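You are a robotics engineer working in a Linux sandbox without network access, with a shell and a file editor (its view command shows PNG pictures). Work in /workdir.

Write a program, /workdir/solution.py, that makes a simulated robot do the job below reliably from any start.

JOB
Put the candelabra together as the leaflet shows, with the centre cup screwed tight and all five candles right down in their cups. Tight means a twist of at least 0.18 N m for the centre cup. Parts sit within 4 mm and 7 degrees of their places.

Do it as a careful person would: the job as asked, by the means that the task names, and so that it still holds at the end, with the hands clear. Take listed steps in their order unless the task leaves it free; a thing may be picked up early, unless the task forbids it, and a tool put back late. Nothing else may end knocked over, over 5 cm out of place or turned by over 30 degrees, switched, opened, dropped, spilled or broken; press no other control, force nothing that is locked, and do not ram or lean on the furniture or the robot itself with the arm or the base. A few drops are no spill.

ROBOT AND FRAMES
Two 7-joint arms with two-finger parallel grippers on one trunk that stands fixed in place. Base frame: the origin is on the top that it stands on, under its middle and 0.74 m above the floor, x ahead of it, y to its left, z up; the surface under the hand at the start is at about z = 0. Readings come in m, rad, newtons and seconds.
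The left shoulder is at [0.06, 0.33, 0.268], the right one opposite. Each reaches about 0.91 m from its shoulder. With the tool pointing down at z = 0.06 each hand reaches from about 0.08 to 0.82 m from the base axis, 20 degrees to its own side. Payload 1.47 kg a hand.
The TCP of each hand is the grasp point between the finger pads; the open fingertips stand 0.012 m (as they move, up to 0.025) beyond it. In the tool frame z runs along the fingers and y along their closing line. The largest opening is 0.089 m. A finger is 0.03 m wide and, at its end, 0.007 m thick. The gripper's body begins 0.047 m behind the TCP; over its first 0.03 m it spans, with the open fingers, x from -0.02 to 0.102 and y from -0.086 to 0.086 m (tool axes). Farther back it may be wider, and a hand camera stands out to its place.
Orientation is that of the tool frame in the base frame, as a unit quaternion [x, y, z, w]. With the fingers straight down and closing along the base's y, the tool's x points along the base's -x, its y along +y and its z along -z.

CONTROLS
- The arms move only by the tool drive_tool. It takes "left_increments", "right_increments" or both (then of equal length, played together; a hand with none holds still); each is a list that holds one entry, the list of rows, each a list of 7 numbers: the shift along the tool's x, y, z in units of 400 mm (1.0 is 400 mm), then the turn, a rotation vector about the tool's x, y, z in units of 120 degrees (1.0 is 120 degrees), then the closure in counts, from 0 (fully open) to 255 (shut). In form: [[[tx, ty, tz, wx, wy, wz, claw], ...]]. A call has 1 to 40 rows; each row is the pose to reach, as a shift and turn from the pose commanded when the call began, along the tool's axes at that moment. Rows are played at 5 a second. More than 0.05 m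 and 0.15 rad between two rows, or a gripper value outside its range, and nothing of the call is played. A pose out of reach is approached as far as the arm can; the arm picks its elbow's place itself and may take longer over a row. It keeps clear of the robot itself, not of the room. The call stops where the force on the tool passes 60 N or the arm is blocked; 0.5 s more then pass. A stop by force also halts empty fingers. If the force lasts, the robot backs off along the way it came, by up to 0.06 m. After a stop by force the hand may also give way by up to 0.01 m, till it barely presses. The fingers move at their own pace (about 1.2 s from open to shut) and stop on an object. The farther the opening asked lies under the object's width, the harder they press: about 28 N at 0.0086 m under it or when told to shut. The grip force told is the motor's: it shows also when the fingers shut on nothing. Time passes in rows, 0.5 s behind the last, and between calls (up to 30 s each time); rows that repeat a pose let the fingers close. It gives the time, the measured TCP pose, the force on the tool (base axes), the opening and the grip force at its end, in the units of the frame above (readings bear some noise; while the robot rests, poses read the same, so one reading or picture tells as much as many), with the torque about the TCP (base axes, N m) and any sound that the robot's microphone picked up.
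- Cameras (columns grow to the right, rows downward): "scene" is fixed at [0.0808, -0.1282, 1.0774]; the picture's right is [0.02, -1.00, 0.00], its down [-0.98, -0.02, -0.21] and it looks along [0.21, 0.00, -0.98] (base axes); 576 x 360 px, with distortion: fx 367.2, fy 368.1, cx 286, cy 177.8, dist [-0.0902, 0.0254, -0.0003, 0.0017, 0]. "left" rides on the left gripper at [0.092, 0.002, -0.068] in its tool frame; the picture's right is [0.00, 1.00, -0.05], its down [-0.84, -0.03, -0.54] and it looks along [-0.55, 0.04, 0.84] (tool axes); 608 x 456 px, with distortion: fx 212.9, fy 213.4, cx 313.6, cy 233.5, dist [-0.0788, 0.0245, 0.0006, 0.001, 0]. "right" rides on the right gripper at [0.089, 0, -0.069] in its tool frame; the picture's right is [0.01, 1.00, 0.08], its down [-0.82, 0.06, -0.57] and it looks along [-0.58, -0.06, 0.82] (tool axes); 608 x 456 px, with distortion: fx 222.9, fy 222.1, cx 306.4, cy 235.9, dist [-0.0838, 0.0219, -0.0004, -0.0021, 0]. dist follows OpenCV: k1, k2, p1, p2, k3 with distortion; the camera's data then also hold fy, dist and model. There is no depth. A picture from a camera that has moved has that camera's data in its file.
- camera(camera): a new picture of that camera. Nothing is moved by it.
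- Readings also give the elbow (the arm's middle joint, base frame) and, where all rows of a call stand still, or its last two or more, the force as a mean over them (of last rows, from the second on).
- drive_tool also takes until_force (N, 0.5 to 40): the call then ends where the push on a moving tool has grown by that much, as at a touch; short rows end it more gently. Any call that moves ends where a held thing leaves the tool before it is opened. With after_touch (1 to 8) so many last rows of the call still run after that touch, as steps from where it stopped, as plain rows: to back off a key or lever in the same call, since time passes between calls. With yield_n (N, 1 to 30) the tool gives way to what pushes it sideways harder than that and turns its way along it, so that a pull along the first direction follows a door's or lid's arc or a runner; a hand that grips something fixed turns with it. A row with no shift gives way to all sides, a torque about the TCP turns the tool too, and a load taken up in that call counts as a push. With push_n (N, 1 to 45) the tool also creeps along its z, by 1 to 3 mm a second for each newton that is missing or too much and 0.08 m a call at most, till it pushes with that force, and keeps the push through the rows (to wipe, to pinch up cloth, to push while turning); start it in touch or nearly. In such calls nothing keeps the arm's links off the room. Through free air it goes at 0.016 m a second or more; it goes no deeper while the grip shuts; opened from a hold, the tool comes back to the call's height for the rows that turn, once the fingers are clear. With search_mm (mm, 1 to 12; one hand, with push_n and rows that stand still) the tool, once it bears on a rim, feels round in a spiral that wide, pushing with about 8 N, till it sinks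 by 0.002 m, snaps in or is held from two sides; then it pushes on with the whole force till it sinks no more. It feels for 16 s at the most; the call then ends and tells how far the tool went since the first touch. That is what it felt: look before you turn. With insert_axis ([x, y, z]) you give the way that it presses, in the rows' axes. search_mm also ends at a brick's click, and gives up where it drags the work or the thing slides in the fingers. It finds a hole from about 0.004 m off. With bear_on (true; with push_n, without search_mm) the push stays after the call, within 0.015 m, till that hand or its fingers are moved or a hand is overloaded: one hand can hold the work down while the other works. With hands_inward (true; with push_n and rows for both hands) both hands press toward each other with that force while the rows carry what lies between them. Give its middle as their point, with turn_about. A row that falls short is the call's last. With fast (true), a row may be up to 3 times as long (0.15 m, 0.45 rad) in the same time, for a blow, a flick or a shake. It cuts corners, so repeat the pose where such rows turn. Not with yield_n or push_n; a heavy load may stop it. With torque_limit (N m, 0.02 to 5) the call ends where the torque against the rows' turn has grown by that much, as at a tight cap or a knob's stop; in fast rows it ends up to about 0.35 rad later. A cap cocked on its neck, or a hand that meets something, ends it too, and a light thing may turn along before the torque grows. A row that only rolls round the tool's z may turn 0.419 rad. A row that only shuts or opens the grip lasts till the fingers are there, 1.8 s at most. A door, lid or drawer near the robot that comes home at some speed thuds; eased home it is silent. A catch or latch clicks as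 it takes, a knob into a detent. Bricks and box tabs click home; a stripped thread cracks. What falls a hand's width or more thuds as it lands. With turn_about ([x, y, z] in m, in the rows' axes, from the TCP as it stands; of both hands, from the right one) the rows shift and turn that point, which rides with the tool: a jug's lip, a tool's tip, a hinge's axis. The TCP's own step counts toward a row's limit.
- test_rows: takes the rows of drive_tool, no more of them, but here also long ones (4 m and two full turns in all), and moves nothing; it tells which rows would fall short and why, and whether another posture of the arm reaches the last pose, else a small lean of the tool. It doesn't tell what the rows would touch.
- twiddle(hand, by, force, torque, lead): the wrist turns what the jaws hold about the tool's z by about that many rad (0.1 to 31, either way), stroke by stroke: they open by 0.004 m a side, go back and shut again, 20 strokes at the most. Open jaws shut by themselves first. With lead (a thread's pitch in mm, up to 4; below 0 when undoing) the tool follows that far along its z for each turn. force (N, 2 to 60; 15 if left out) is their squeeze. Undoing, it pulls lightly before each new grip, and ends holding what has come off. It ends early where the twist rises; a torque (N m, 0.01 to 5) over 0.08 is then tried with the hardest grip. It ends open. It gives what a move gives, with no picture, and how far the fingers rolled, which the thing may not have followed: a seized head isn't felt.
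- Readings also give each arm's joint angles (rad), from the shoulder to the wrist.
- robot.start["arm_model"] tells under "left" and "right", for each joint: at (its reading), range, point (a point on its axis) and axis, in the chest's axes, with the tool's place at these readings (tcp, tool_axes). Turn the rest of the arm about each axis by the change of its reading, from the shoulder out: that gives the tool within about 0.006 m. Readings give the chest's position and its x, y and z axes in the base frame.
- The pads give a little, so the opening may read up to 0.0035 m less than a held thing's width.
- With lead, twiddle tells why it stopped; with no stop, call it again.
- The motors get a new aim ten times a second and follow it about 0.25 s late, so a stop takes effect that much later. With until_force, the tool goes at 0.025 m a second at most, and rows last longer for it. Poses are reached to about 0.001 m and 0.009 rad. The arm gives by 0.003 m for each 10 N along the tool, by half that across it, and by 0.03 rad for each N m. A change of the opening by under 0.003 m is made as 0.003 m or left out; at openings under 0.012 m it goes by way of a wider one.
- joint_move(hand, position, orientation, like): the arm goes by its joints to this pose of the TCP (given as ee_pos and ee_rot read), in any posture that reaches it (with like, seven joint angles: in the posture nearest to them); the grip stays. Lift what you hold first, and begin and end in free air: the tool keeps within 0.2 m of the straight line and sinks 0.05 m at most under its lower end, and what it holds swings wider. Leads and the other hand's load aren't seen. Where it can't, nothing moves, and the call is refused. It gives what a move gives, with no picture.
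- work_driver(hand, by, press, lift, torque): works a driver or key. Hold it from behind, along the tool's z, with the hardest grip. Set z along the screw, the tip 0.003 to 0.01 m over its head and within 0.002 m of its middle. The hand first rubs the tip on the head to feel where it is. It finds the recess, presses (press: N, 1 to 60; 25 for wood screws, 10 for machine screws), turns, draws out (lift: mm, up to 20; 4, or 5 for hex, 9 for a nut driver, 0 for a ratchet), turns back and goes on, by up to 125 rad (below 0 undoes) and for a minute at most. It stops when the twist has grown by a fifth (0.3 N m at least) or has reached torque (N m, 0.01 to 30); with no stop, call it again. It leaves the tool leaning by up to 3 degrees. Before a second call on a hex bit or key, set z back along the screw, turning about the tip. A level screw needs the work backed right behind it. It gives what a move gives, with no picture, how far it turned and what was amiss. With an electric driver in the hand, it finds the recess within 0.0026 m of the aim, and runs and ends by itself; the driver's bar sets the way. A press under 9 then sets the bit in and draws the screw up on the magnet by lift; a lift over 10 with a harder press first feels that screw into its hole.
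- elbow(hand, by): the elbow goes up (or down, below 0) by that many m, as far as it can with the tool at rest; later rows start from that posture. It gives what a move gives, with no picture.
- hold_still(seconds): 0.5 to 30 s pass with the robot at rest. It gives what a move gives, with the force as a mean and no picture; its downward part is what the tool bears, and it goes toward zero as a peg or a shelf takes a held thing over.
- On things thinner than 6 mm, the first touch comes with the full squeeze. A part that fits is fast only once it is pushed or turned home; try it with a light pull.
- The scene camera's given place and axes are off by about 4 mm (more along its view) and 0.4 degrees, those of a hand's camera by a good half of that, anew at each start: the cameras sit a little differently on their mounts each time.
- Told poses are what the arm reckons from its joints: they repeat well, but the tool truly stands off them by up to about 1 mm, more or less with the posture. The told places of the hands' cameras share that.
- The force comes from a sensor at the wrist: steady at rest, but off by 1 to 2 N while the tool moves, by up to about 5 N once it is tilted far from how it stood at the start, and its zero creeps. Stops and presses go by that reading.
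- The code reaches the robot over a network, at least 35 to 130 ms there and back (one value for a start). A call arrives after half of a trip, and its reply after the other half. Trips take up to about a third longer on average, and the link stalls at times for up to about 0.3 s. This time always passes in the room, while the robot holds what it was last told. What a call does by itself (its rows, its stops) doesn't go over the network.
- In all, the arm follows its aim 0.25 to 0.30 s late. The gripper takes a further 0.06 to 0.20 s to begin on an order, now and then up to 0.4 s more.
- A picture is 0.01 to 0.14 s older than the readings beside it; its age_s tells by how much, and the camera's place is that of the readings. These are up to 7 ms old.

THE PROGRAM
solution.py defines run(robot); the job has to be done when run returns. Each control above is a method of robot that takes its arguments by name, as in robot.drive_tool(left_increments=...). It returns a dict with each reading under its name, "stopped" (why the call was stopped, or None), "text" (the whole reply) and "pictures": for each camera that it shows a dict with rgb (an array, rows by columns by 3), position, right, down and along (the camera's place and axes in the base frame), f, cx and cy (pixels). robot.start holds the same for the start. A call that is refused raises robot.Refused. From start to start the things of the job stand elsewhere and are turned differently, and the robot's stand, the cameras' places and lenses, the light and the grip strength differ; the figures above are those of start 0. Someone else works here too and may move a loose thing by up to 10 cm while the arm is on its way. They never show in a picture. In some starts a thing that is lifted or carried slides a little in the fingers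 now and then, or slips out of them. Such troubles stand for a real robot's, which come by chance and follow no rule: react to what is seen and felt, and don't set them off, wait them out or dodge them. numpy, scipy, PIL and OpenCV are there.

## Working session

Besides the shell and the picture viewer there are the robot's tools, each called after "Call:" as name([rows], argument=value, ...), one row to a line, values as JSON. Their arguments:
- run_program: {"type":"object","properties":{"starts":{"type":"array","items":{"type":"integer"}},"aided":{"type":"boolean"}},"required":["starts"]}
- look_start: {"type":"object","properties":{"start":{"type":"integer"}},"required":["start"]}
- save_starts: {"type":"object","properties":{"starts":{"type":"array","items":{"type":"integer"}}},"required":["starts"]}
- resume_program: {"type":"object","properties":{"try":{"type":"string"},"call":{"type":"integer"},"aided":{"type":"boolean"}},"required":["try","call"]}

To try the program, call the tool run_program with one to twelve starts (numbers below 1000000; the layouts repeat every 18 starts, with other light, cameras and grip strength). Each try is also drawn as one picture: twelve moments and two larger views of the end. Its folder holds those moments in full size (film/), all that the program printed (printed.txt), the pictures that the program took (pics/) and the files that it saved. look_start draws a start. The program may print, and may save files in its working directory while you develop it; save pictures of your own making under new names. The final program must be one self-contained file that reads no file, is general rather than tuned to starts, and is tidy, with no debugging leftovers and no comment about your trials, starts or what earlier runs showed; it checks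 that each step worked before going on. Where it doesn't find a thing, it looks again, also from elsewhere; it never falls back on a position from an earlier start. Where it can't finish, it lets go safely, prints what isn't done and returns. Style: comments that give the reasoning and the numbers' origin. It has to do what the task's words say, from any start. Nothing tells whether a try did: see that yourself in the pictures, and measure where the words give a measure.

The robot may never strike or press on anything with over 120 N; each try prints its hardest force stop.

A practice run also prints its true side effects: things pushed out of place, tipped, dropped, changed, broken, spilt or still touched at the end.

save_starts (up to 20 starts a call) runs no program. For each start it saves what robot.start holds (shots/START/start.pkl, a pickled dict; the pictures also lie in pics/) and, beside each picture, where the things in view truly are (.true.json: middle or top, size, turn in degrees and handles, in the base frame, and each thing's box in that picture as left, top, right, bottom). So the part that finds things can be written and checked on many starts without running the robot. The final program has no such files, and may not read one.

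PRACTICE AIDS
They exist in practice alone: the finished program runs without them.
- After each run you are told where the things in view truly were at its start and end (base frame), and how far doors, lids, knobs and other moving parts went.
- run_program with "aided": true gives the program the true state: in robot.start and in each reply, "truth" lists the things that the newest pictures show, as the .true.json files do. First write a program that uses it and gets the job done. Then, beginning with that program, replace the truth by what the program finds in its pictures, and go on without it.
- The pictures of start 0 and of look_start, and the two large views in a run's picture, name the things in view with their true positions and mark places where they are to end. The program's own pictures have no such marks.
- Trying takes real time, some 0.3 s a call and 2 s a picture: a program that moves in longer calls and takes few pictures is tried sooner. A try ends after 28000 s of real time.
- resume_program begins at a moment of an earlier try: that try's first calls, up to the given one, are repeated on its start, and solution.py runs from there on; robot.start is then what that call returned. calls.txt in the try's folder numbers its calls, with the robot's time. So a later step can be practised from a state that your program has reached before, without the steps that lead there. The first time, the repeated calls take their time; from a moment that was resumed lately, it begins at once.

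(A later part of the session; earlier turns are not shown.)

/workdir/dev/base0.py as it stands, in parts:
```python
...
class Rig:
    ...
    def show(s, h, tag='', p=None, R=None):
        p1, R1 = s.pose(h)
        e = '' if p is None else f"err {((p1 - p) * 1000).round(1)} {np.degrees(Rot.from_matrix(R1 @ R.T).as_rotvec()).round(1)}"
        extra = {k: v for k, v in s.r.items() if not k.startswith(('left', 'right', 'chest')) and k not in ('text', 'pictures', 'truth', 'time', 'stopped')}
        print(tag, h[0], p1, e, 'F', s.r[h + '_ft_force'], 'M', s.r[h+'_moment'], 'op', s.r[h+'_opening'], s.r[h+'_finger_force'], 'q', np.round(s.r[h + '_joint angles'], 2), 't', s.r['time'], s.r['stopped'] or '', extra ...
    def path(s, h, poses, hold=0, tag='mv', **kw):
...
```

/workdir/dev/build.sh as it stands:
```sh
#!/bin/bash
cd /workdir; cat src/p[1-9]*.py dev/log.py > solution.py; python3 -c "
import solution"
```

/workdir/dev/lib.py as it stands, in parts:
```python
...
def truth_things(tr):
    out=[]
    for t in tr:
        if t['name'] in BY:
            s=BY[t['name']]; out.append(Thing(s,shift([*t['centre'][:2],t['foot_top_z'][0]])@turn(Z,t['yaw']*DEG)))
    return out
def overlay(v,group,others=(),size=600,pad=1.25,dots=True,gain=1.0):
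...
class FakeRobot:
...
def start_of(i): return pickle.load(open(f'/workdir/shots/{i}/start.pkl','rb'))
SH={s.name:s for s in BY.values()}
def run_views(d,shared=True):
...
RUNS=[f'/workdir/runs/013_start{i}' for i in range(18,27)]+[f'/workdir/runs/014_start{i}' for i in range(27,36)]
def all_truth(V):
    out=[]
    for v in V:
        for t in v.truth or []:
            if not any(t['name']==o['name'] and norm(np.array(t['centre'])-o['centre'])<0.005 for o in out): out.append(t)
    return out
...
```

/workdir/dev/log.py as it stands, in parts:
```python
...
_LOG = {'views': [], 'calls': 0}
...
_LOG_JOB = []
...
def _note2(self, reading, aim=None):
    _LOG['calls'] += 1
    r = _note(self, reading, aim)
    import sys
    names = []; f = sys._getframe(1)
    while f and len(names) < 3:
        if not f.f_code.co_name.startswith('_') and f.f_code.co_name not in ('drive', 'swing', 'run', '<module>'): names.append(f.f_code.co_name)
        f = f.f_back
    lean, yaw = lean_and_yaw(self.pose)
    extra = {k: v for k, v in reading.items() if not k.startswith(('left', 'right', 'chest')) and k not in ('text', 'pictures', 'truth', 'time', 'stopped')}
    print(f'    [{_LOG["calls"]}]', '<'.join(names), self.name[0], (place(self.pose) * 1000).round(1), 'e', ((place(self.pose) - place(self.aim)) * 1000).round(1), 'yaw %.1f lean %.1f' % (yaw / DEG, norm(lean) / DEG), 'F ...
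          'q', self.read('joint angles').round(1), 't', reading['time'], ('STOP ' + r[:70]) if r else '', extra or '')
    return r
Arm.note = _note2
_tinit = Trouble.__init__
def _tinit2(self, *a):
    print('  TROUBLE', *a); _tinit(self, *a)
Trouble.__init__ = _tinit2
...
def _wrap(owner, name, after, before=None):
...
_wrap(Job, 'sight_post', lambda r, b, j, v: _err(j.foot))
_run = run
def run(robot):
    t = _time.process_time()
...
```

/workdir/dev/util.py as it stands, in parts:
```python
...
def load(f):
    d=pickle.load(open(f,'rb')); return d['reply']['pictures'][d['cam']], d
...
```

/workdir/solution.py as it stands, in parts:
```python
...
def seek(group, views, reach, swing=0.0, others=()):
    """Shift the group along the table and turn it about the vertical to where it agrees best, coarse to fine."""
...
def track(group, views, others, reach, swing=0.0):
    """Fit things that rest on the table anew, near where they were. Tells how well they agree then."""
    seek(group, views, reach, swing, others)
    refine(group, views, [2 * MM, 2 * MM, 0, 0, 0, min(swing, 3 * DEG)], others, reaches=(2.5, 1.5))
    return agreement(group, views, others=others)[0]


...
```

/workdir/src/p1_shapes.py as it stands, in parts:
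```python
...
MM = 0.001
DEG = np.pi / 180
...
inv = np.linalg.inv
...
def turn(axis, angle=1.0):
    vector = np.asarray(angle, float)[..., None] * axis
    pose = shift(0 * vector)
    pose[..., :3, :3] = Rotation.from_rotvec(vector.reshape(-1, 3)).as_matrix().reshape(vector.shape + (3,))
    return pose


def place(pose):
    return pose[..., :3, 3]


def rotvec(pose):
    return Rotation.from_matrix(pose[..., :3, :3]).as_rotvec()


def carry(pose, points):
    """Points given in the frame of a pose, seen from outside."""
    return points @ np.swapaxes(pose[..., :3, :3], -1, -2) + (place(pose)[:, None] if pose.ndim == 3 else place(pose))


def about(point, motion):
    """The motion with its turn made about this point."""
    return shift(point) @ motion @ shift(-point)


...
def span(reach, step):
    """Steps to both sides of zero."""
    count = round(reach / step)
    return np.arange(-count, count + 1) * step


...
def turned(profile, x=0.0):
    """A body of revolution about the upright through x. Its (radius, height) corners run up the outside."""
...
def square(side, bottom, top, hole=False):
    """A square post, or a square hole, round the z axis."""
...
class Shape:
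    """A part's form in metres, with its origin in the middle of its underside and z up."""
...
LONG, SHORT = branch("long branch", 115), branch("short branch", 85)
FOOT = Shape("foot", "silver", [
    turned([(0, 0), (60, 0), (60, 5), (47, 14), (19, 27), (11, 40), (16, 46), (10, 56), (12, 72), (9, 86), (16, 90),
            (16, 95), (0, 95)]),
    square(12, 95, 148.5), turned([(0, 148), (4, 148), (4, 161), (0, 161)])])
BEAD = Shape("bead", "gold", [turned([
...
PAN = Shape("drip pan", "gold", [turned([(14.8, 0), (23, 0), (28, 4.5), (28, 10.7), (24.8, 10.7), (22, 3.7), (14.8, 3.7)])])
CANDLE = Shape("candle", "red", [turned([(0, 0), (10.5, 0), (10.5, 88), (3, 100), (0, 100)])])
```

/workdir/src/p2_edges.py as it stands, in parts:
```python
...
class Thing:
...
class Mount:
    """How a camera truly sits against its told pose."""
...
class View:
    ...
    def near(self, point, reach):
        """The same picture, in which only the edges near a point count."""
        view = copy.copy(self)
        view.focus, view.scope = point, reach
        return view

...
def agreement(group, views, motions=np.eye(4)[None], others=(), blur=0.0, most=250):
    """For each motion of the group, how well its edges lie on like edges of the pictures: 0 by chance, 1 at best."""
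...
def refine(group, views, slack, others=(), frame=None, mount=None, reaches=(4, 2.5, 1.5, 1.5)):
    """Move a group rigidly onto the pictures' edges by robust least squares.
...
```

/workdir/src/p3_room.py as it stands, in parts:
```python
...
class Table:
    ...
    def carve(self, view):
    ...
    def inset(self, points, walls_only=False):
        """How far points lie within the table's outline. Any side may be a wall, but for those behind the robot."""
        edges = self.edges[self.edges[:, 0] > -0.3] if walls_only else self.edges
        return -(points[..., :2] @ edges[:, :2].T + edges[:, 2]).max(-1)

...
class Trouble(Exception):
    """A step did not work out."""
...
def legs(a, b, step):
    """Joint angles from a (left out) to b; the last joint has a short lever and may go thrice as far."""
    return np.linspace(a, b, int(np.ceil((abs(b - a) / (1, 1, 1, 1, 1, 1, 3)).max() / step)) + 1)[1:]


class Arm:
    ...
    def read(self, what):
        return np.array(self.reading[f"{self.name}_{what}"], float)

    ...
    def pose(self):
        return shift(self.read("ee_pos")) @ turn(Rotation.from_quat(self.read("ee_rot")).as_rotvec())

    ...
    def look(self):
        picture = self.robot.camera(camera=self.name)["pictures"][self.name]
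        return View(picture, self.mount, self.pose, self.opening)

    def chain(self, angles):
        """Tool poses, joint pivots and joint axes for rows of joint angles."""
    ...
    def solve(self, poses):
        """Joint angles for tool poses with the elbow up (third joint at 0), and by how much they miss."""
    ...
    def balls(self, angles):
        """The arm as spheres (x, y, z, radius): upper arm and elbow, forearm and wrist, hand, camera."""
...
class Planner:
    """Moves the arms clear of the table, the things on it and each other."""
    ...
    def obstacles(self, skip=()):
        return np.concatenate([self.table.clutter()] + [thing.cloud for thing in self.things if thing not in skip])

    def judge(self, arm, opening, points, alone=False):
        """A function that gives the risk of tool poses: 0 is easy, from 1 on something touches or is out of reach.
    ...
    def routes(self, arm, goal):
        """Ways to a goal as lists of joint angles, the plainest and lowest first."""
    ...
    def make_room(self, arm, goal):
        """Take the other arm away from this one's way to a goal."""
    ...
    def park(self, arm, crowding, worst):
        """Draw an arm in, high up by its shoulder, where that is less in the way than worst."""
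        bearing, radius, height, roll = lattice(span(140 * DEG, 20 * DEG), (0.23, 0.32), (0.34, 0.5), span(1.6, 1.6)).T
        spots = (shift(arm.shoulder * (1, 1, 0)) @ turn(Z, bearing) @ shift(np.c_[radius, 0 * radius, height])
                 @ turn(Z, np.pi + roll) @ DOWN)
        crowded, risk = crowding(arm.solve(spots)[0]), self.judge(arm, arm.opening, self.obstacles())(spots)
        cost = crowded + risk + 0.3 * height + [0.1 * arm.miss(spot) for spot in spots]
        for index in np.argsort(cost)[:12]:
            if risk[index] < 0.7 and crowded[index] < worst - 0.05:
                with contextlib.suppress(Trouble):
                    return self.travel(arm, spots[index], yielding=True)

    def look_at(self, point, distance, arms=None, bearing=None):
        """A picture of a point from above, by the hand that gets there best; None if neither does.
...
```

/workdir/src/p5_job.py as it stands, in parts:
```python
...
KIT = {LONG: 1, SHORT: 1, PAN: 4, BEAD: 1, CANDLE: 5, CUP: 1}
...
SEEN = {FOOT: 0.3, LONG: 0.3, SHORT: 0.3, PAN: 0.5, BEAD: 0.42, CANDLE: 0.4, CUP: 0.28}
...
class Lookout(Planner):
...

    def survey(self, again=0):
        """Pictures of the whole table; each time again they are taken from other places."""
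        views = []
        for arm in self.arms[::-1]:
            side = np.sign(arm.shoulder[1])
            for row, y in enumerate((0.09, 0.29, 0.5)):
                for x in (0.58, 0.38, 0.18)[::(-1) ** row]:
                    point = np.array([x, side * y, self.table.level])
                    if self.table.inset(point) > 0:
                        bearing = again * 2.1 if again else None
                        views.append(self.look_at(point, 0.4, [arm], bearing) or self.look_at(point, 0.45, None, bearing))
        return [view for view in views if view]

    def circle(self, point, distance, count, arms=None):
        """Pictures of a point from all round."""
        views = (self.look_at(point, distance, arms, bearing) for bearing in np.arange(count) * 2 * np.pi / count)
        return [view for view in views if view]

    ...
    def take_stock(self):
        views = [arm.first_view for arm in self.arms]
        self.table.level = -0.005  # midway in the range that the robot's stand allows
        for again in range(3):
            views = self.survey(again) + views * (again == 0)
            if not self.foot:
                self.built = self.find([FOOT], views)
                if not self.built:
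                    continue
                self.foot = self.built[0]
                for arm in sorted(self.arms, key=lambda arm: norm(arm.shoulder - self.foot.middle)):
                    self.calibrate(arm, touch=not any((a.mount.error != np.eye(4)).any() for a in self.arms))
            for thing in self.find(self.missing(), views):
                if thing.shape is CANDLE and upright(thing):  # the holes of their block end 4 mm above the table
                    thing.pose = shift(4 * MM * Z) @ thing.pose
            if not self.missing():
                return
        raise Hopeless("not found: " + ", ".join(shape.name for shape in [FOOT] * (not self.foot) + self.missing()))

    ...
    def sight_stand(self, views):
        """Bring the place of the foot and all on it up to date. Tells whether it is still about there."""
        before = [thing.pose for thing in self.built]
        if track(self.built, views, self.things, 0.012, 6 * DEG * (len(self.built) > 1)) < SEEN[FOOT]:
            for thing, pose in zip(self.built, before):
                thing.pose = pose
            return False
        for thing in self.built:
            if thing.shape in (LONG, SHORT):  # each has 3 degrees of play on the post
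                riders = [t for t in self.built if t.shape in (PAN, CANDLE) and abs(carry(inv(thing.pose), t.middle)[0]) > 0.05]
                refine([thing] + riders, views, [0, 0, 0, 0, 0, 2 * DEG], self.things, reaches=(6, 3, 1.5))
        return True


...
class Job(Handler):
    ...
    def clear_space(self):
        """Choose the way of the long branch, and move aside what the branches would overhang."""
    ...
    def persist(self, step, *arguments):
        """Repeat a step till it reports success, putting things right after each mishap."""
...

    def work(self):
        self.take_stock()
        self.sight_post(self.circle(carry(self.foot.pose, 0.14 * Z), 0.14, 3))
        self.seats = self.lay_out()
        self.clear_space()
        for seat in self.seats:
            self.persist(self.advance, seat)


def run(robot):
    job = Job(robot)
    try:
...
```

```bash
cd /workdir && cat > /tmp/a.py <<'E'
exec(open('dev/lib.py').read())
V,M,L=run_views('runs/016_start4')
st=start_of(4)
job=Job(FakeRobot(st)); job.table.level=-0.005
job.table.carve(V[2])
l,r=job.arms
def put(arm,pose):
    q=arm.solve(pose[None])[0][0]
    arm.reading=dict(arm.reading); arm.reading[arm.name+'_ee_pos']=place(pose); arm.reading[arm.name+'_ee_rot']=Rotation.from_matrix(pose[:3,:3]).as_quat(); arm.reading[arm.name+'_joint angles']=q; arm.aim=pose
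put(r,V[2].tool)
class Stop(Exception): pass
tr=Planner.travel
def travel(self,arm,goal,yielding=False):
    print('travel',arm.name,place(goal),yielding)
    if not yielding: self.make_room(arm,goal)
    risk = self.judge(arm, arm.opening, self.obstacles([arm.held]))
    for k,route in enumerate(self.routes(arm, goal)):
        angles = np.concatenate([route[:1]] + [legs(a, b, 0.06) for a, b in zip(route, route[1:])])
        risks = risk(arm.chain(angles)[0], angles)
        if k<3: print('   ',risks.round(1))
    raise Trouble()
Planner.travel=travel
job.look_at(np.array([0.38,-0.09,0]),0.4,[r])
E
python3 /tmp/a.py | head -50
```

```text
(no output)
```

```bash
cd /workdir && cat >> /tmp/a.py <<'E'
job.look_at(np.array([0.38,-0.09,0]),0.45)
H=job.table.heights.reshape(len(job.table.xs),-1)
ins=(job.table.inset(job.table.cells)>0).reshape(H.shape)
im=cv2.applyColorMap((H/0.28*255).astype(np.uint8),cv2.COLORMAP_JET); im[~ins]//=3
cv2.imwrite('/tmp/h.png',cv2.resize(im[::-1,::-1],None,fx=4,fy=4,interpolation=0))
E
python3 /tmp/a.py | head -50
```

```text
travel left [ 0.39 -0.07  0.36] False
    [ 0.   0.   0.   0.   0.   0.   0.   0.   0.   0.   0.   0.   0.   0.   0.   0.   0.   0.   0.   1.6  3.7  4.4  3.8  5.5  9.8  9.9  5.  13.1]
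    [ 0.   0.   0.   0.   0.   0.   0.1  0.1  0.   0.   0.   0.   0.   0.   0.   0.   0.   0.   0.   0.   0.   0.   0.2  3.6  6.4  8.4  7.3  9.6  9.4 10.5 10.4 11.6 12.2 11.9 13.1]
    [ 0.   0.   0.   0.   0.   0.   0.   0.   0.   0.   0.   0.   0.   0.   0.   0.   0.   0.   0.   0.   0.   0.   0.   0.   0.   0.   0.   0.   0.   0.   0.   0.   0.   0.   0.   0.   0.   0.   0.
  0.   0.   0.   0.   0.1  0.5  0.7  3.3  7.2  8.8  5.1 13.1]
travel left [ 0.38 -0.07  0.36] False
    [0.  0.  0.  0.  0.  0.  0.  0.  0.  0.  0.  0.  0.  0.  0.  0.  0.  0.  0.  0.  0.4 2.6 3.3 2.5 2.4 4.4 4.9 4.7 8. ]
    [ 0.   0.   0.   0.   0.   0.   0.1  0.1  0.   0.   0.   0.   0.   0.   0.   0.   0.   0.   0.   0.   0.   0.7  2.2  4.4  9.1  6.2 10.4  4.9  9.2 10.2  9.3  8.7  8. ]
    [0.  0.  0.  0.  0.  0.  0.  0.  0.  0.  0.  0.  0.  0.  0.  0.  0.  0.  0.  0.  0.  0.  0.  0.  0.  0.  0.  0.  0.  0.  0.  0.  0.  0.  0.  0.  0.  0.  0.  0.  0.4 1.  0.9 1.2 2.3 3.6 4.2 5.1 8. ]
travel right [ 0.43 -0.    0.36] False
    [0.1 0.2 0.2 0.3 0.7]
    [0.1 0.1 0.1 0.  0.  0.  0.  0.  0.  0.  0.1 0.1 0.2 0.4 0.7]
    [0.1 0.2 0.2 0.2 0.2 0.2 0.5 0.6 0.7]
```

View /tmp/h.png

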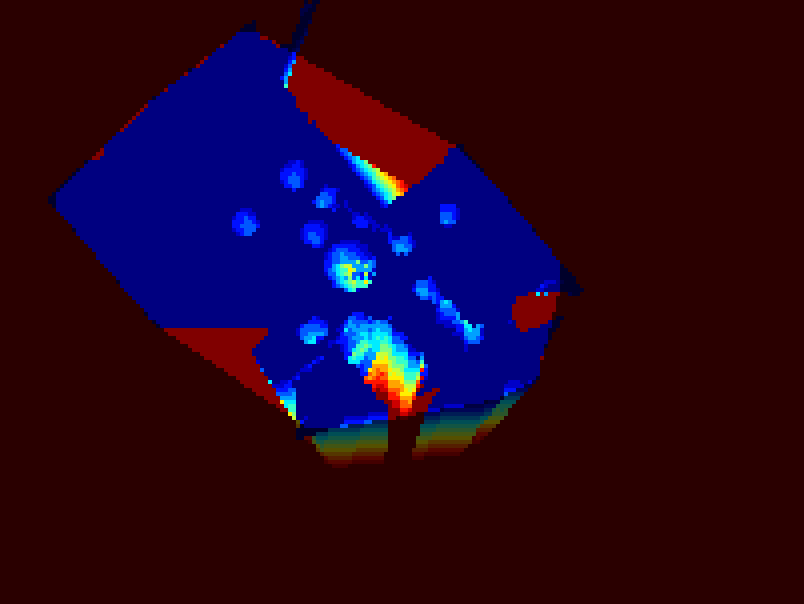

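```bash
cd /workdir && cat > /tmp/a.py <<'E'
exec(open('dev/lib.py').read())
ims=[]
for i in range(0,20):
    st=start_of(i); v=View(st['pictures']['scene'],Mount())
    im=v.rgb.copy(); im[v.cloth]=(im[v.cloth]*0.5+np.array([128,0,128])).astype(np.uint8)
    cv2.putText(im,str(i),(5,25),0,0.8,(255,255,0),2)
    ims.append(cv2.resize(im,(400,250)))
cv2.imwrite('/tmp/h.png',np.vstack([np.hstack(ims[k:k+4]) for k in range(0,20,4)])[:,:,::-1])
E
python3 /tmp/a.py | head -50
```

```text
(no output)
```

View /tmp/h.png

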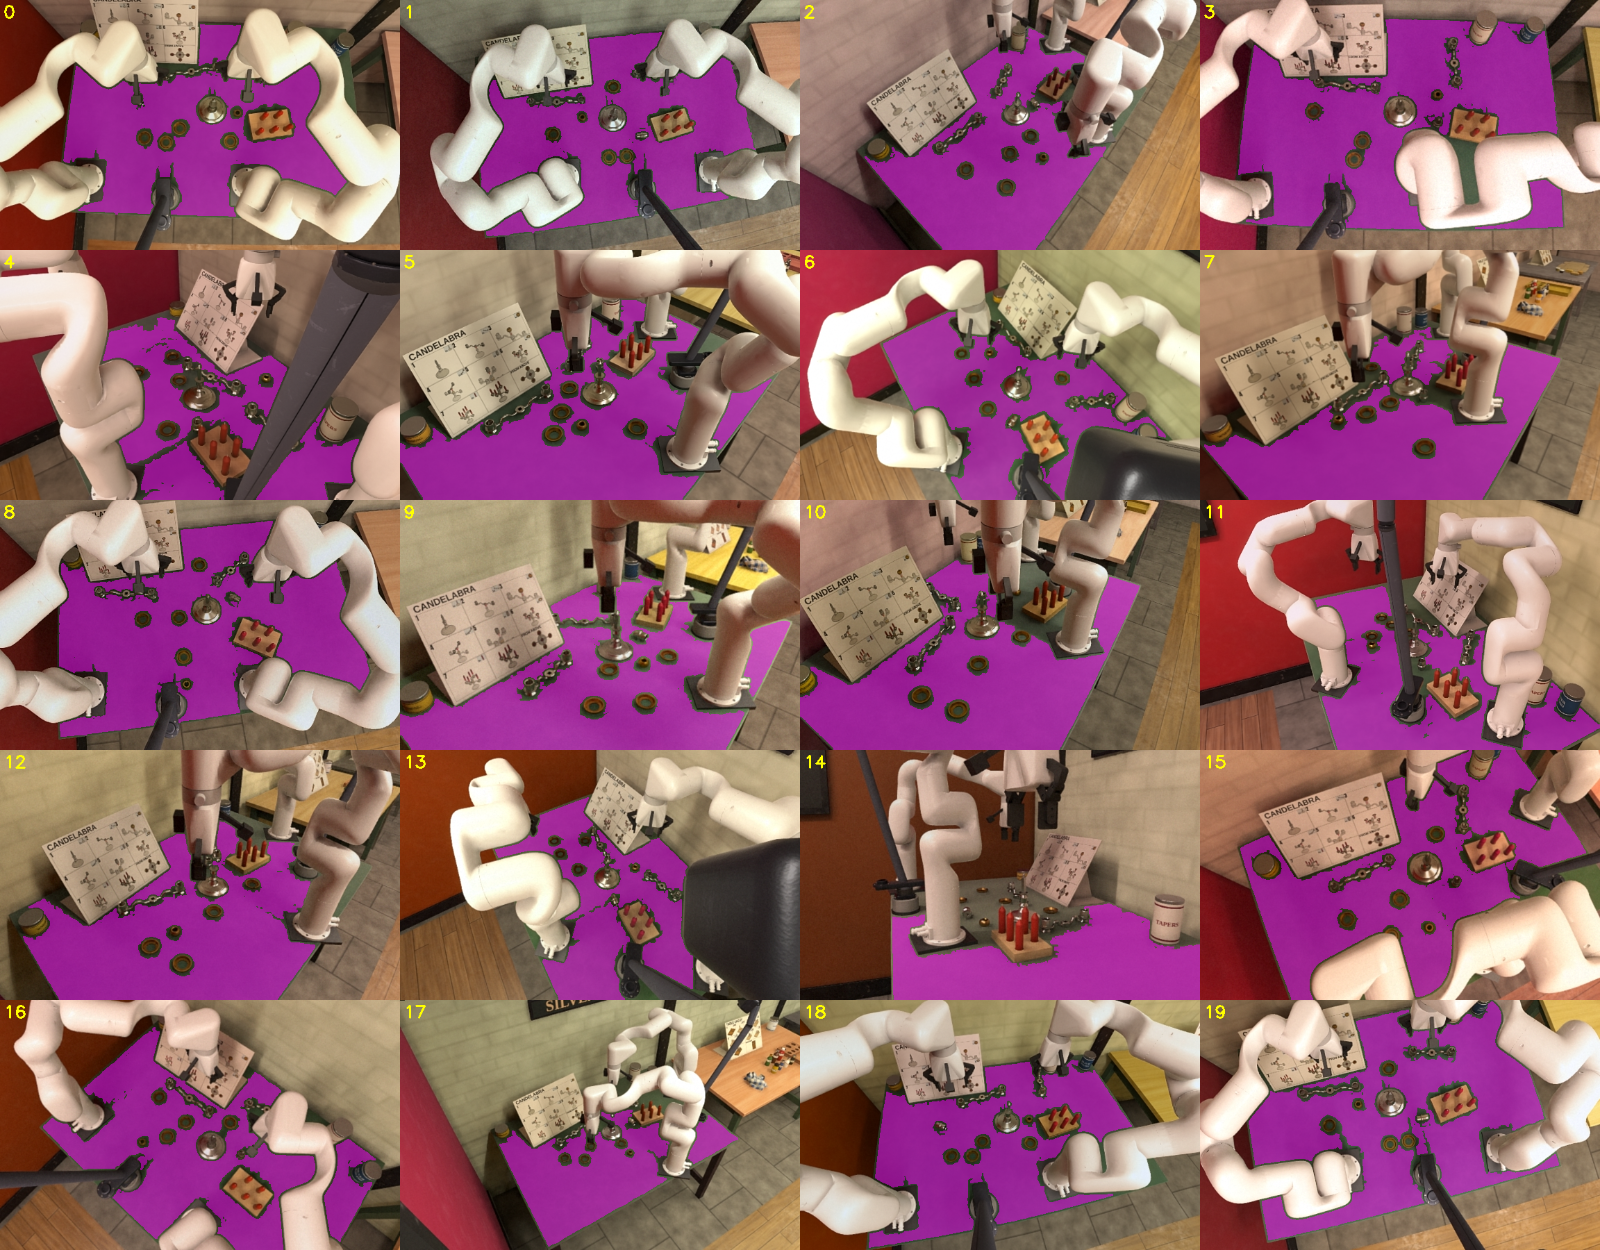

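```bash
cd /workdir && python3 - <<'E'
p='dev/log.py'; s=open(p).read()
s=s.replace("_tinit = Trouble.__init__","""import io as _io, zlib as _zlib
class _P(_pk.Pickler):
    def persistent_id(self, o):
        if isinstance(o, Shape): return ('shape', o.name)
        if isinstance(o, type) and globals().get(o.__name__) is o and o.__module__ == Shape.__module__: return ('class', o.__name__)
        if isinstance(o, View): return ('none',)
        if _LOG_JOB and o is _LOG_JOB[0].robot: return ('robot',)
def _snap(tag, extra=None):
    if not _LOG_JOB: return
    f = _io.BytesIO(); _P(f).dump((_LOG_JOB[0], extra)); S = _LOG.setdefault('snaps', [])
    S.append((tag, _LOG['calls'], _zlib.compress(f.getvalue(), 1))); return len(S) - 1
_tinit = Trouble.__init__""")
s=s.replace("""    print('  TROUBLE', *a); _tinit(self, *a)""","""    import sys
    loc = {k: v for k, v in sys._getframe(1).f_locals.items() if isinstance(v, (Arm, Thing, Seat)) or isinstance(v, np.ndarray) and v.size <= 16}
    print('  TROUBLE', *a, '[snap %s]' % _snap(a[0] if a else '', loc)); _tinit(self, *a)""")
s=s.replace("_run = run\n","_wrap(Job, 'advance', lambda *a: None, lambda j, seat, *a: print('* ==== advance', seat.part.shape.name, 'after call', _LOG['calls'], '[snap %s]' % _snap('advance', seat)))\n_run = run\n")
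open(p,'w').write(s)
open('dev/lib.py','a').write('''
import io,zlib
def restore(d,k,robot=None):
    L=pickle.load(open(d+'/log.pkl','rb')); tag,call,blob=L['snaps'][k]
    class U(pickle.Unpickler):
        def persistent_load(self,p): return {'shape':lambda:SH[p[1]],'class':lambda:globals()[p[1]],'none':lambda:None,'robot':lambda:robot}[p[0]]()
    return U(io.BytesIO(zlib.decompress(blob))).load()
def put(arm,pose,q=None):
    q=arm.solve(pose[None])[0][0] if q is None else q
    arm.reading=dict(arm.reading); arm.reading[arm.name+'_ee_pos']=place(pose); arm.reading[arm.name+'_ee_rot']=Rotation.from_matrix(pose[:3,:3]).as_quat(); arm.reading[arm.name+'_joint angles']=q; arm.aim=pose
    if arm.held: arm.held.pose=pose@arm.grip
def map_image(job,k=4):
    H=job.table.heights.reshape(len(job.table.xs),-1)
    ins=(job.table.inset(job.table.cells)>0).reshape(H.shape)
    im=cv2.applyColorMap((H/0.28*255).astype(np.uint8),cv2.COLORMAP_JET); im[~ins]//=3
    im=cv2.resize(im[::-1,::-1],None,fx=k,fy=k,interpolation=0)
    px=lambda p:(int((job.table.ys[-1]-p[1])/0.01*k+k/2),int((job.table.xs[-1]-p[0])/0.01*k+k/2))
    for t in job.things:
        for p in t.cloud: cv2.circle(im,px(p),1,{'red':(0,0,255),'gold':(0,200,255),'silver':(200,200,200)}[t.shape.colour],-1)
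    for a in job.arms:
        for b in a.balls(a.read('joint angles')[None])[0]: cv2.circle(im,px(b),int(b[3]*100*k),(255,255,255),1)
    return im
''')
E
cat > /tmp/a.py <<'E'
exec(open('dev/lib.py').read())
V,M,L=run_views('runs/016_start4')
st=start_of(4)
job=Job(FakeRobot(st)); job.table.level=-0.001
for v in V: job.table.carve(v)
l,r=job.arms
job.things=[Thing(SH[n],p) for n,p,_ in V[-1].entry['things']]
put(r,[v for v in V if v.cam=='right'][-1].tool); put(l,[v for v in V if v.cam=='left'][-1].tool)
ims=[map_image(job,3)]
for d in [RUNS[i] for i in (6,11,13,14,16)]:
    V,M,L=run_views(d); job=Job(FakeRobot(start_of(int(d[-2:]))))
    for v in V: job.table.carve(v)
    job.things=truth_things(all_truth(V))
    ims.append(map_image(job,3))
cv2.imwrite('/tmp/h.png',np.vstack([np.hstack(ims[:3]),np.hstack(ims[3:])]))
E
python3 /tmp/a.py; sed -n 156,166p runs/016_start4/printed.txt | cut -c1-220
```

```text
* track foot 0.69 err [0.  0.9 0.7] yaw 3.8 tilt 0.0/0 (0.2s)
* gauge bead rise 1.1 agree 0.71 err [ 0.  -0.1  1.2] tilt 0.0/0 (0.3s)
* plan #2 short branch left slant 0 from [ 0.32 -0.12 -0.  ] to [0.44 0.13 0.13] final True (0.1s)
    [99] open_to<pick<advance l [-55.  130.8 340. ] e [-0.  -0.1  0. ] yaw 59.9 lean 0.0 F [ 0.  -0.2  0.5] M [ 0.05 -0.01  0.  ] op 52.0 q [ 2.  -0.9  0.   2.4  0.   1.6 -0. ] t 258.4  
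  TROUBLE no free way for the left hand
    [100] move<free_hands<persist r [441.1 131.3 262.8] e [ 2.1 -1.5 -2.2] yaw 87.2 lean 0.3 F [0.  0.1 0.2] M [-0.02  0.01  0.01] op 57.6 q [ 0.9  0.4 -0.   1.4  0.   1.3  2.5] t 261.3  
* plan #2 short branch left slant 0 from [ 0.32 -0.12 -0.  ] to [0.44 0.13 0.13] final True (0.1s)
    [101] open_to<pick<advance l [-55.1 130.8 339.9] e [-0.1 -0.1 -0.1] yaw 59.9 lean 0.0 F [ 0.  -0.2  0.5] M [ 0.05 -0.01  0.  ] op 52.0 q [ 2.  -0.9  0.   2.4  0.   1.6 -0. ] t 262.4  
  TROUBLE no free way for the left hand
* plan #2 short branch left slant 0 from [ 0.32 -0.12 -0.  ] to [0.44 0.13 0.13] final True (0.1s)
    [102] open_to<pick<advance l [-55.1 130.8 339.9] e [-0.1 -0.1 -0.1] yaw 59.9 lean 0.0 F [-0.1 -0.2  0.5] M [ 0.04 -0.02  0.  ] op 52.0 q [ 2.  -0.9  0.   2.4  0.   1.6 -0. ] t 265.0  
```

View /tmp/h.png

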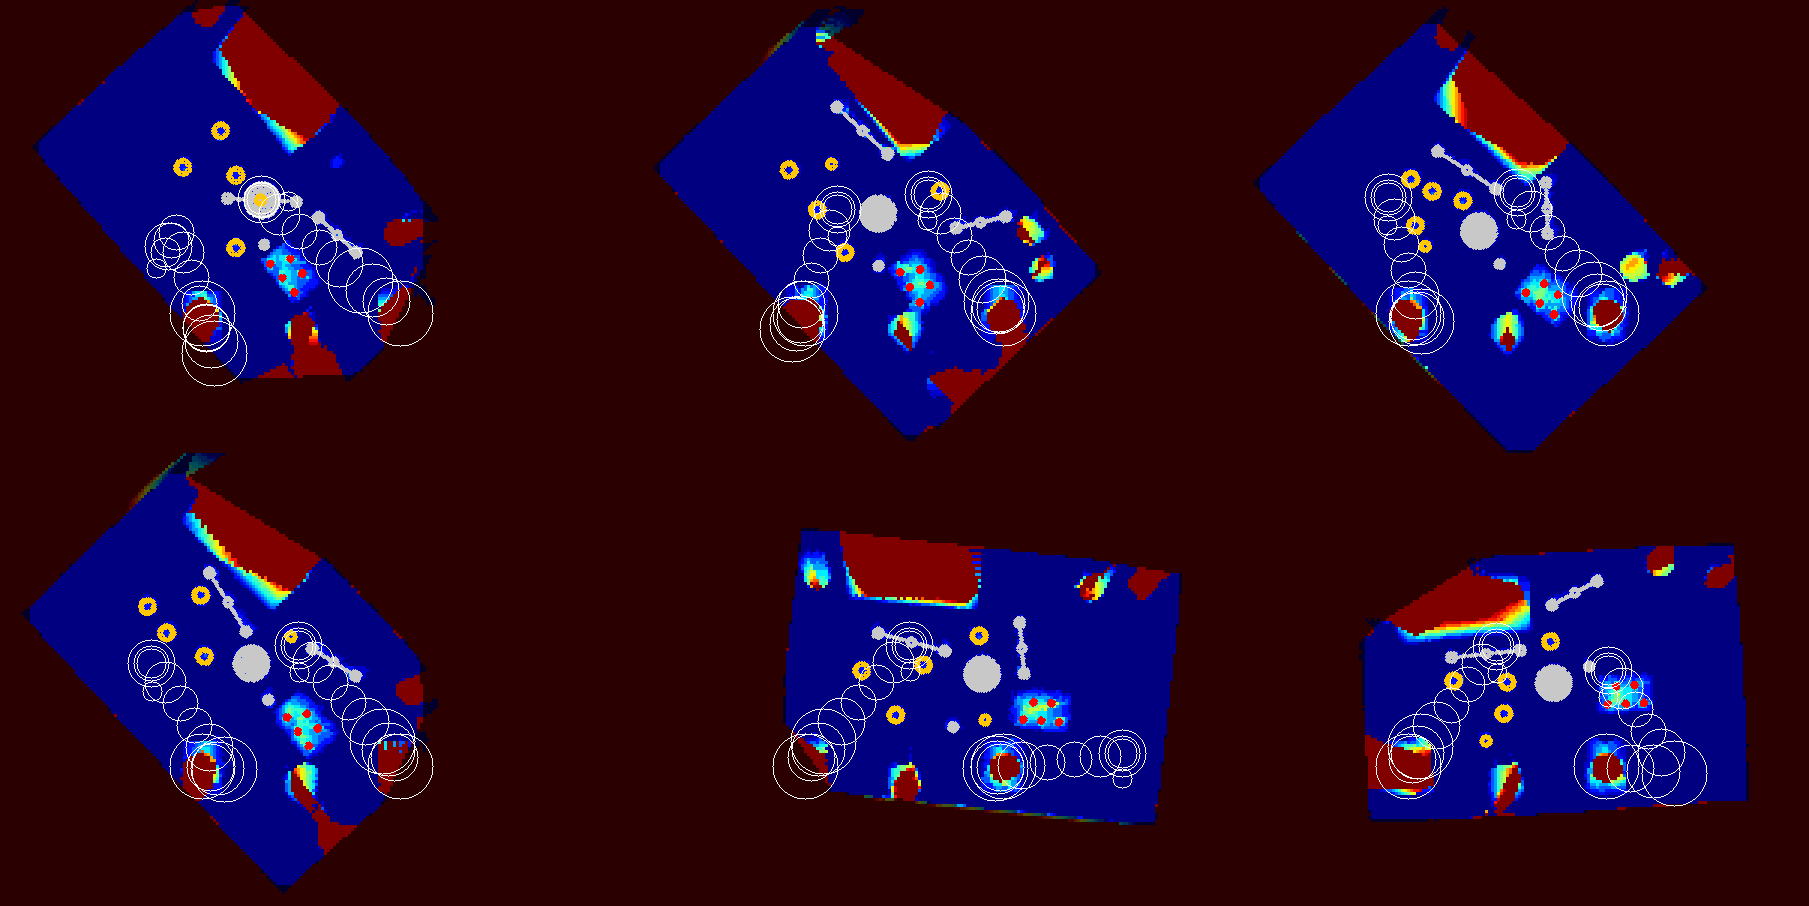

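```bash
cd /workdir && grep -n 'look' runs/016_start4/printed.txt | grep -v travel | tail -14 | tr '\n' ' '; cat > /tmp/a.py <<'E'
exec(open('dev/lib.py').read())
V,M,L=run_views('runs/016_start4',shared=False)
ims=[]
for v in V[19:22]:
    f=[t for t in truth_things(v.truth) if t.shape is FOOT][0]
    w=v.near(carry(f.pose,0.125*Z),0.04)
    ims.append(np.vstack([overlay(w,[f],size=500),overlay(w,[f],size=500,dots=False)]))
cv2.imwrite('/tmp/h.png',np.hstack(ims)[:,:,::-1])
E
python3 /tmp/a.py
```

```text
90:  [51] look 16 right 92:  [53] look 17 right 94:  [55] look 18 right 100:  [59] look 19 right 102:  [61] look 20 right 106:  [64] look 21 right 115:  [69] look 22 right 122:  [75] look 23 right 124:  [77] look 24 right 132:  [82] look 25 right 138:  [85] look 26 right 144:  [90] look 27 right 146:  [92] look 28 right 155:  [98] look 29 right 
```

View /tmp/h.png

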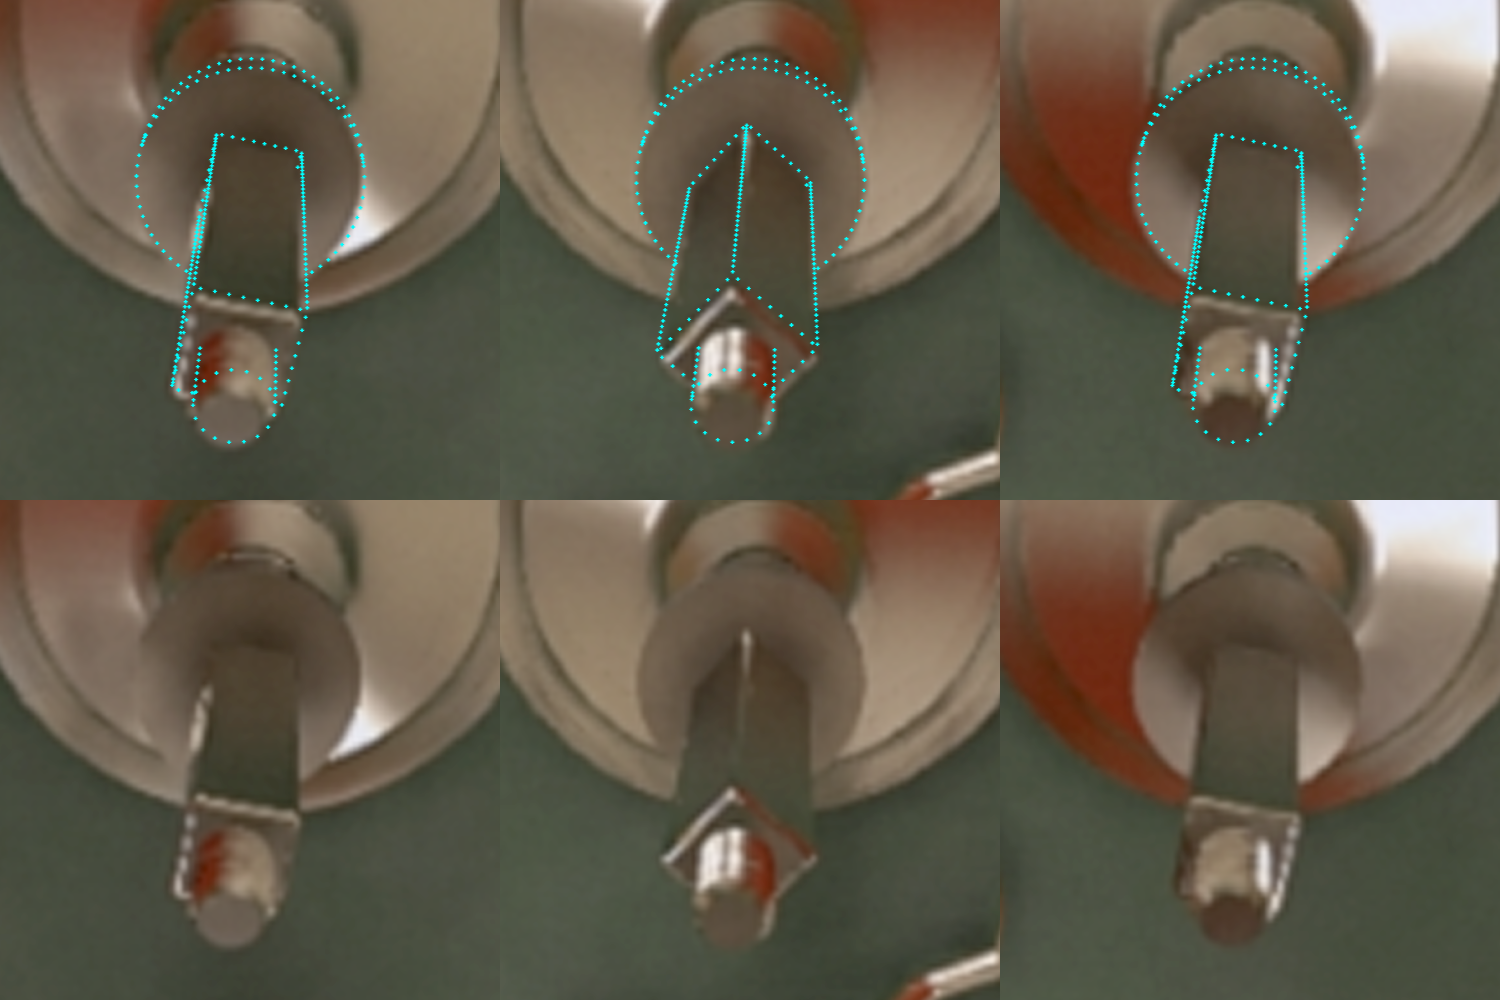

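```bash
cd /workdir && cat > /tmp/a.py <<'E'
exec(open('dev/lib.py').read())
V,M,L=run_views('runs/016_start4',shared=False)
W,_,_=run_views('runs/015_start4',shared=False)
def mk(side,top,r,ch=0):
    return Shape("foot", "silver", [
    turned([(0, 86),(9, 86), (16, 90),(16, 95), (0, 95)]),
    square(side, 95, top), turned([(0, 148), (r, 148), (r, 161-ch-1e-3),(r-ch,161), (0, 161)])])
f=[t for t in truth_things(V[19].truth) if t.shape is FOOT][0]
views=[v.near(carry(f.pose,0.125*Z),0.04) for v in V[19:22]]
for side in (10.5,10.8,11,11.2,11.5,12):
    row=[]
    for top in (148,148.5,149,149.5):
        t=Thing(mk(side,top,3.7,0.8),f.pose@turn(Z,2*DEG))
        refine([t],views,[MM,MM,MM,0,0,3*DEG],reaches=(2,1.5,1.5,1.5))
        row.append('%.3f y%.1f z%.1f'%(agreement([t],views,most=2000)[0],rotvec(t.pose@inv(f.pose))[2]/DEG,(t.pose-f.pose)[2,3]*1000))
    print(side,row)
for r in (3.4,3.6,3.8,4):
    row=[]
    for ch in (0.01,0.5,1,1.5):
        t=Thing(mk(11,148.5,r,ch),f.pose@turn(Z,2*DEG))
        refine([t],views,[MM,MM,MM,0,0,3*DEG],reaches=(2,1.5,1.5,1.5))
        row.append('%.3f y%.1f z%.1f'%(agreement([t],views,most=2000)[0],rotvec(t.pose@inv(f.pose))[2]/DEG,(t.pose-f.pose)[2,3]*1000))
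    print(r,row)
ims=[]
for v in V[22:24]+[V[25]]:
    g=[t for t in truth_things(v.truth) if t.shape is LONG][0]
    w=v.near(carry(g.pose,0.016*Z),0.02)
    ims.append(np.vstack([overlay(w,[g],size=500),overlay(w,[g],size=500,dots=False)]))
cv2.imwrite('/tmp/h.png',np.hstack(ims)[:,:,::-1])
E
python3 /tmp/a.py
```

```text
10.5 ['0.510 y-3.8 z1.0', '0.509 y-4.1 z1.1', '0.514 y-4.0 z1.5', '0.512 y-3.3 z1.6']
10.8 ['0.516 y-2.5 z1.1', '0.512 y-2.4 z1.0', '0.508 y-2.5 z1.1', '0.515 y-2.5 z1.5']
11 ['0.516 y-1.1 z1.2', '0.512 y-1.1 z1.0', '0.504 y-1.1 z0.9', '0.506 y-1.3 z1.1']
11.2 ['0.536 y1.0 z1.4', '0.527 y0.8 z1.1', '0.518 y0.8 z0.9', '0.513 y0.8 z0.8']
11.5 ['0.545 y2.4 z1.6', '0.538 y2.4 z1.3', '0.528 y2.4 z1.1', '0.521 y2.3 z1.0']
12 ['0.522 y3.9 z1.9', '0.514 y3.9 z1.7', '0.505 y3.9 z1.5', '0.501 y4.0 z1.3']
3.4 ['0.499 y-0.6 z1.0', '0.498 y-0.8 z1.1', '0.492 y-0.9 z0.8', '0.484 y-0.9 z0.7']
3.6 ['0.508 y-1.0 z1.0', '0.508 y-0.8 z1.1', '0.506 y-1.2 z1.0', '0.495 y-1.1 z0.6']
3.8 ['0.516 y-1.3 z0.9', '0.513 y-1.1 z1.0', '0.514 y-1.3 z1.0', '0.503 y-1.3 z0.7']
4 ['0.514 y-1.1 z0.7', '0.511 y-1.1 z0.9', '0.512 y-1.1 z1.0', '0.508 y-1.4 z0.8']
```

View /tmp/h.png

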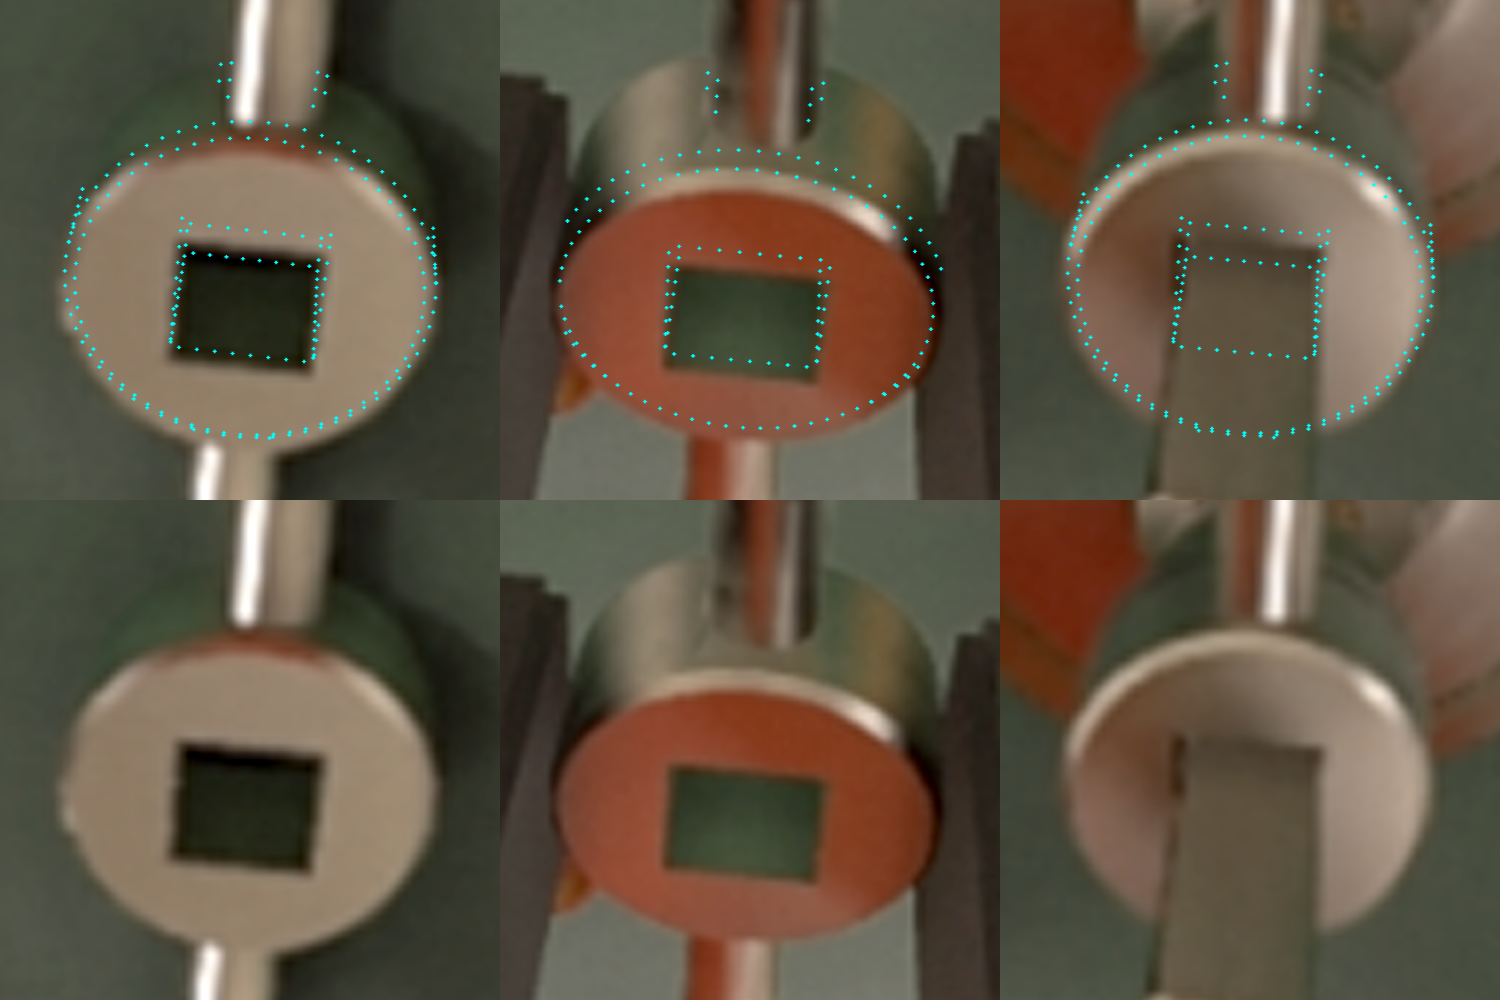

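```bash
cd /workdir && python3 - <<'E'
p='src/p1_shapes.py'; s=open(p).read()
s=s.replace("square(12, 95, 148.5), turned([(0, 148), (4, 148), (4, 161), (0, 161)])","square(11.3, 95, 148.5), turned([(0, 148), (3.8, 148), (3.8, 161), (0, 161)])")
open(p,'w').write(s)
p='src/p3_room.py'; s=open(p).read()
s=s.replace("(0.23, 0.32), (0.34, 0.5), span","(0.23, 0.32), (0.34, 0.48, 0.62), span")
open(p,'w').write(s)
p='src/p5_job.py'; s=open(p).read()
s=s.replace("""    def survey(self, again=0):""","""    def look_round(self):
        \"\"\"Roll each hand on the spot, to learn how far the table extends before the arms go anywhere.\"\"\"
        for arm in self.arms:
            start = arm.pose
            for roll in (110 * DEG, -110 * DEG):
                with contextlib.suppress(Trouble):
                    self.travel(arm, start @ turn(Z, roll), yielding=True)
                    self.table.carve(arm.look())

    def survey(self, again=0):""")
s=s.replace("""        for again in range(3):
            views = self.survey(again)""","""        self.look_round()
        for again in range(3):
            views = self.survey(again)""")
s=s.replace("""        if track(self.built, views, self.things, 0.012, 6 * DEG * (len(self.built) > 1)) < SEEN[FOOT]:
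            for thing, pose in zip(self.built, before):
                thing.pose = pose
            return False
        for thing in self.built:
            if thing.shape in (LONG, SHORT):  # each has 3 degrees of play on the post
                riders = [t for t in self.built if t.shape in (PAN, CANDLE) and abs(carry(inv(thing.pose), t.middle)[0]) > 0.05]
                refine([thing] + riders, views, [0, 0, 0, 0, 0, 2 * DEG], self.things, reaches=(6, 3, 1.5))
        return True
""","""        seek(self.built, views, 0.012, others=self.things)
        for thing in self.built:
            if thing.shape in (LONG, SHORT):  # each has 6 degrees of play to either side on the post
                group = [thing] + [t for t in self.built if abs(carry(inv(thing.pose), t.middle)[0]) > 0.05]
                swings = about(thing.middle, turn(Z, span(14 * DEG, 0.5 * DEG)))
                best = swings[agreement(group, views, swings, self.things, blur=1).argmax()]
                for member in group:
                    member.pose = best @ member.pose
                refine(group, views, [0, 0, 0, 0, 0, DEG], self.things, reaches=(2.5, 1.5))
        if track(self.built, views, self.things, 0, DEG * (len(self.built) > 1)) > SEEN[FOOT]:
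            return True
        for thing, pose in zip(self.built, before):
            thing.pose = pose
        return False
""")
open(p,'w').write(s)
E
cat > dev/resume.py <<'E'
# usage: resume.py RUN SNAP  -> solution.py that carries on from that snapshot
import sys,pickle,base64,subprocess
subprocess.run('/workdir/dev/build.sh')
L=pickle.load(open(sys.argv[1]+'/log.pkl','rb')); tag,call,blob=L['snaps'][int(sys.argv[2])]
open('/workdir/solution.py','a').write(f'''
import base64 as _b64
_BLOB = {base64.b64encode(blob)!r}
def _jinit(self, robot):
    SH = {{s.name: s for s in (FOOT, *KIT)}}
    class U(_pk.Unpickler):
        def persistent_load(s, p): return {{'shape':lambda:SH[p[1]],'class':lambda:globals()[p[1]],'none':lambda:None,'robot':lambda:robot}}[p[0]]()
    job, extra = U(_io.BytesIO(_zlib.decompress(_b64.b64decode(_BLOB)))).load()
    self.__dict__.update(job.__dict__); _LOG_JOB[:] = [self]; _LOG['calls'] = {call}
Job.__init__ = _jinit
Job.prepare = lambda self: None
''' + (open(sys.argv[3]).read() if len(sys.argv)>3 else ''))
print('resume at call',call,tag)
E
python3 - <<'E'
p='/workdir/src/p5_job.py'; s=open(p).read()
s=s.replace("""    def work(self):
        self.take_stock()""","""    def prepare(self):
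        self.take_stock()""")
s=s.replace("""        self.clear_space()
        for seat in self.seats:
            self.persist(self.advance, seat)""","""        self.clear_space()

    def work(self):
        self.prepare()
        for seat in self.seats:
            if seat.part not in self.built:
                self.persist(self.advance, seat)""")
open(p,'w').write(s)
E
dev/build.sh; head -3 runs/016_start4/calls.txt | cut -c1-150; tail -1 runs/016_start4/calls.txt | cut -c1-150
```

```text
1 0.1 s camera
2 0.1 s camera
3 3.8 s joint_move
110 286.2 s joint_move
```

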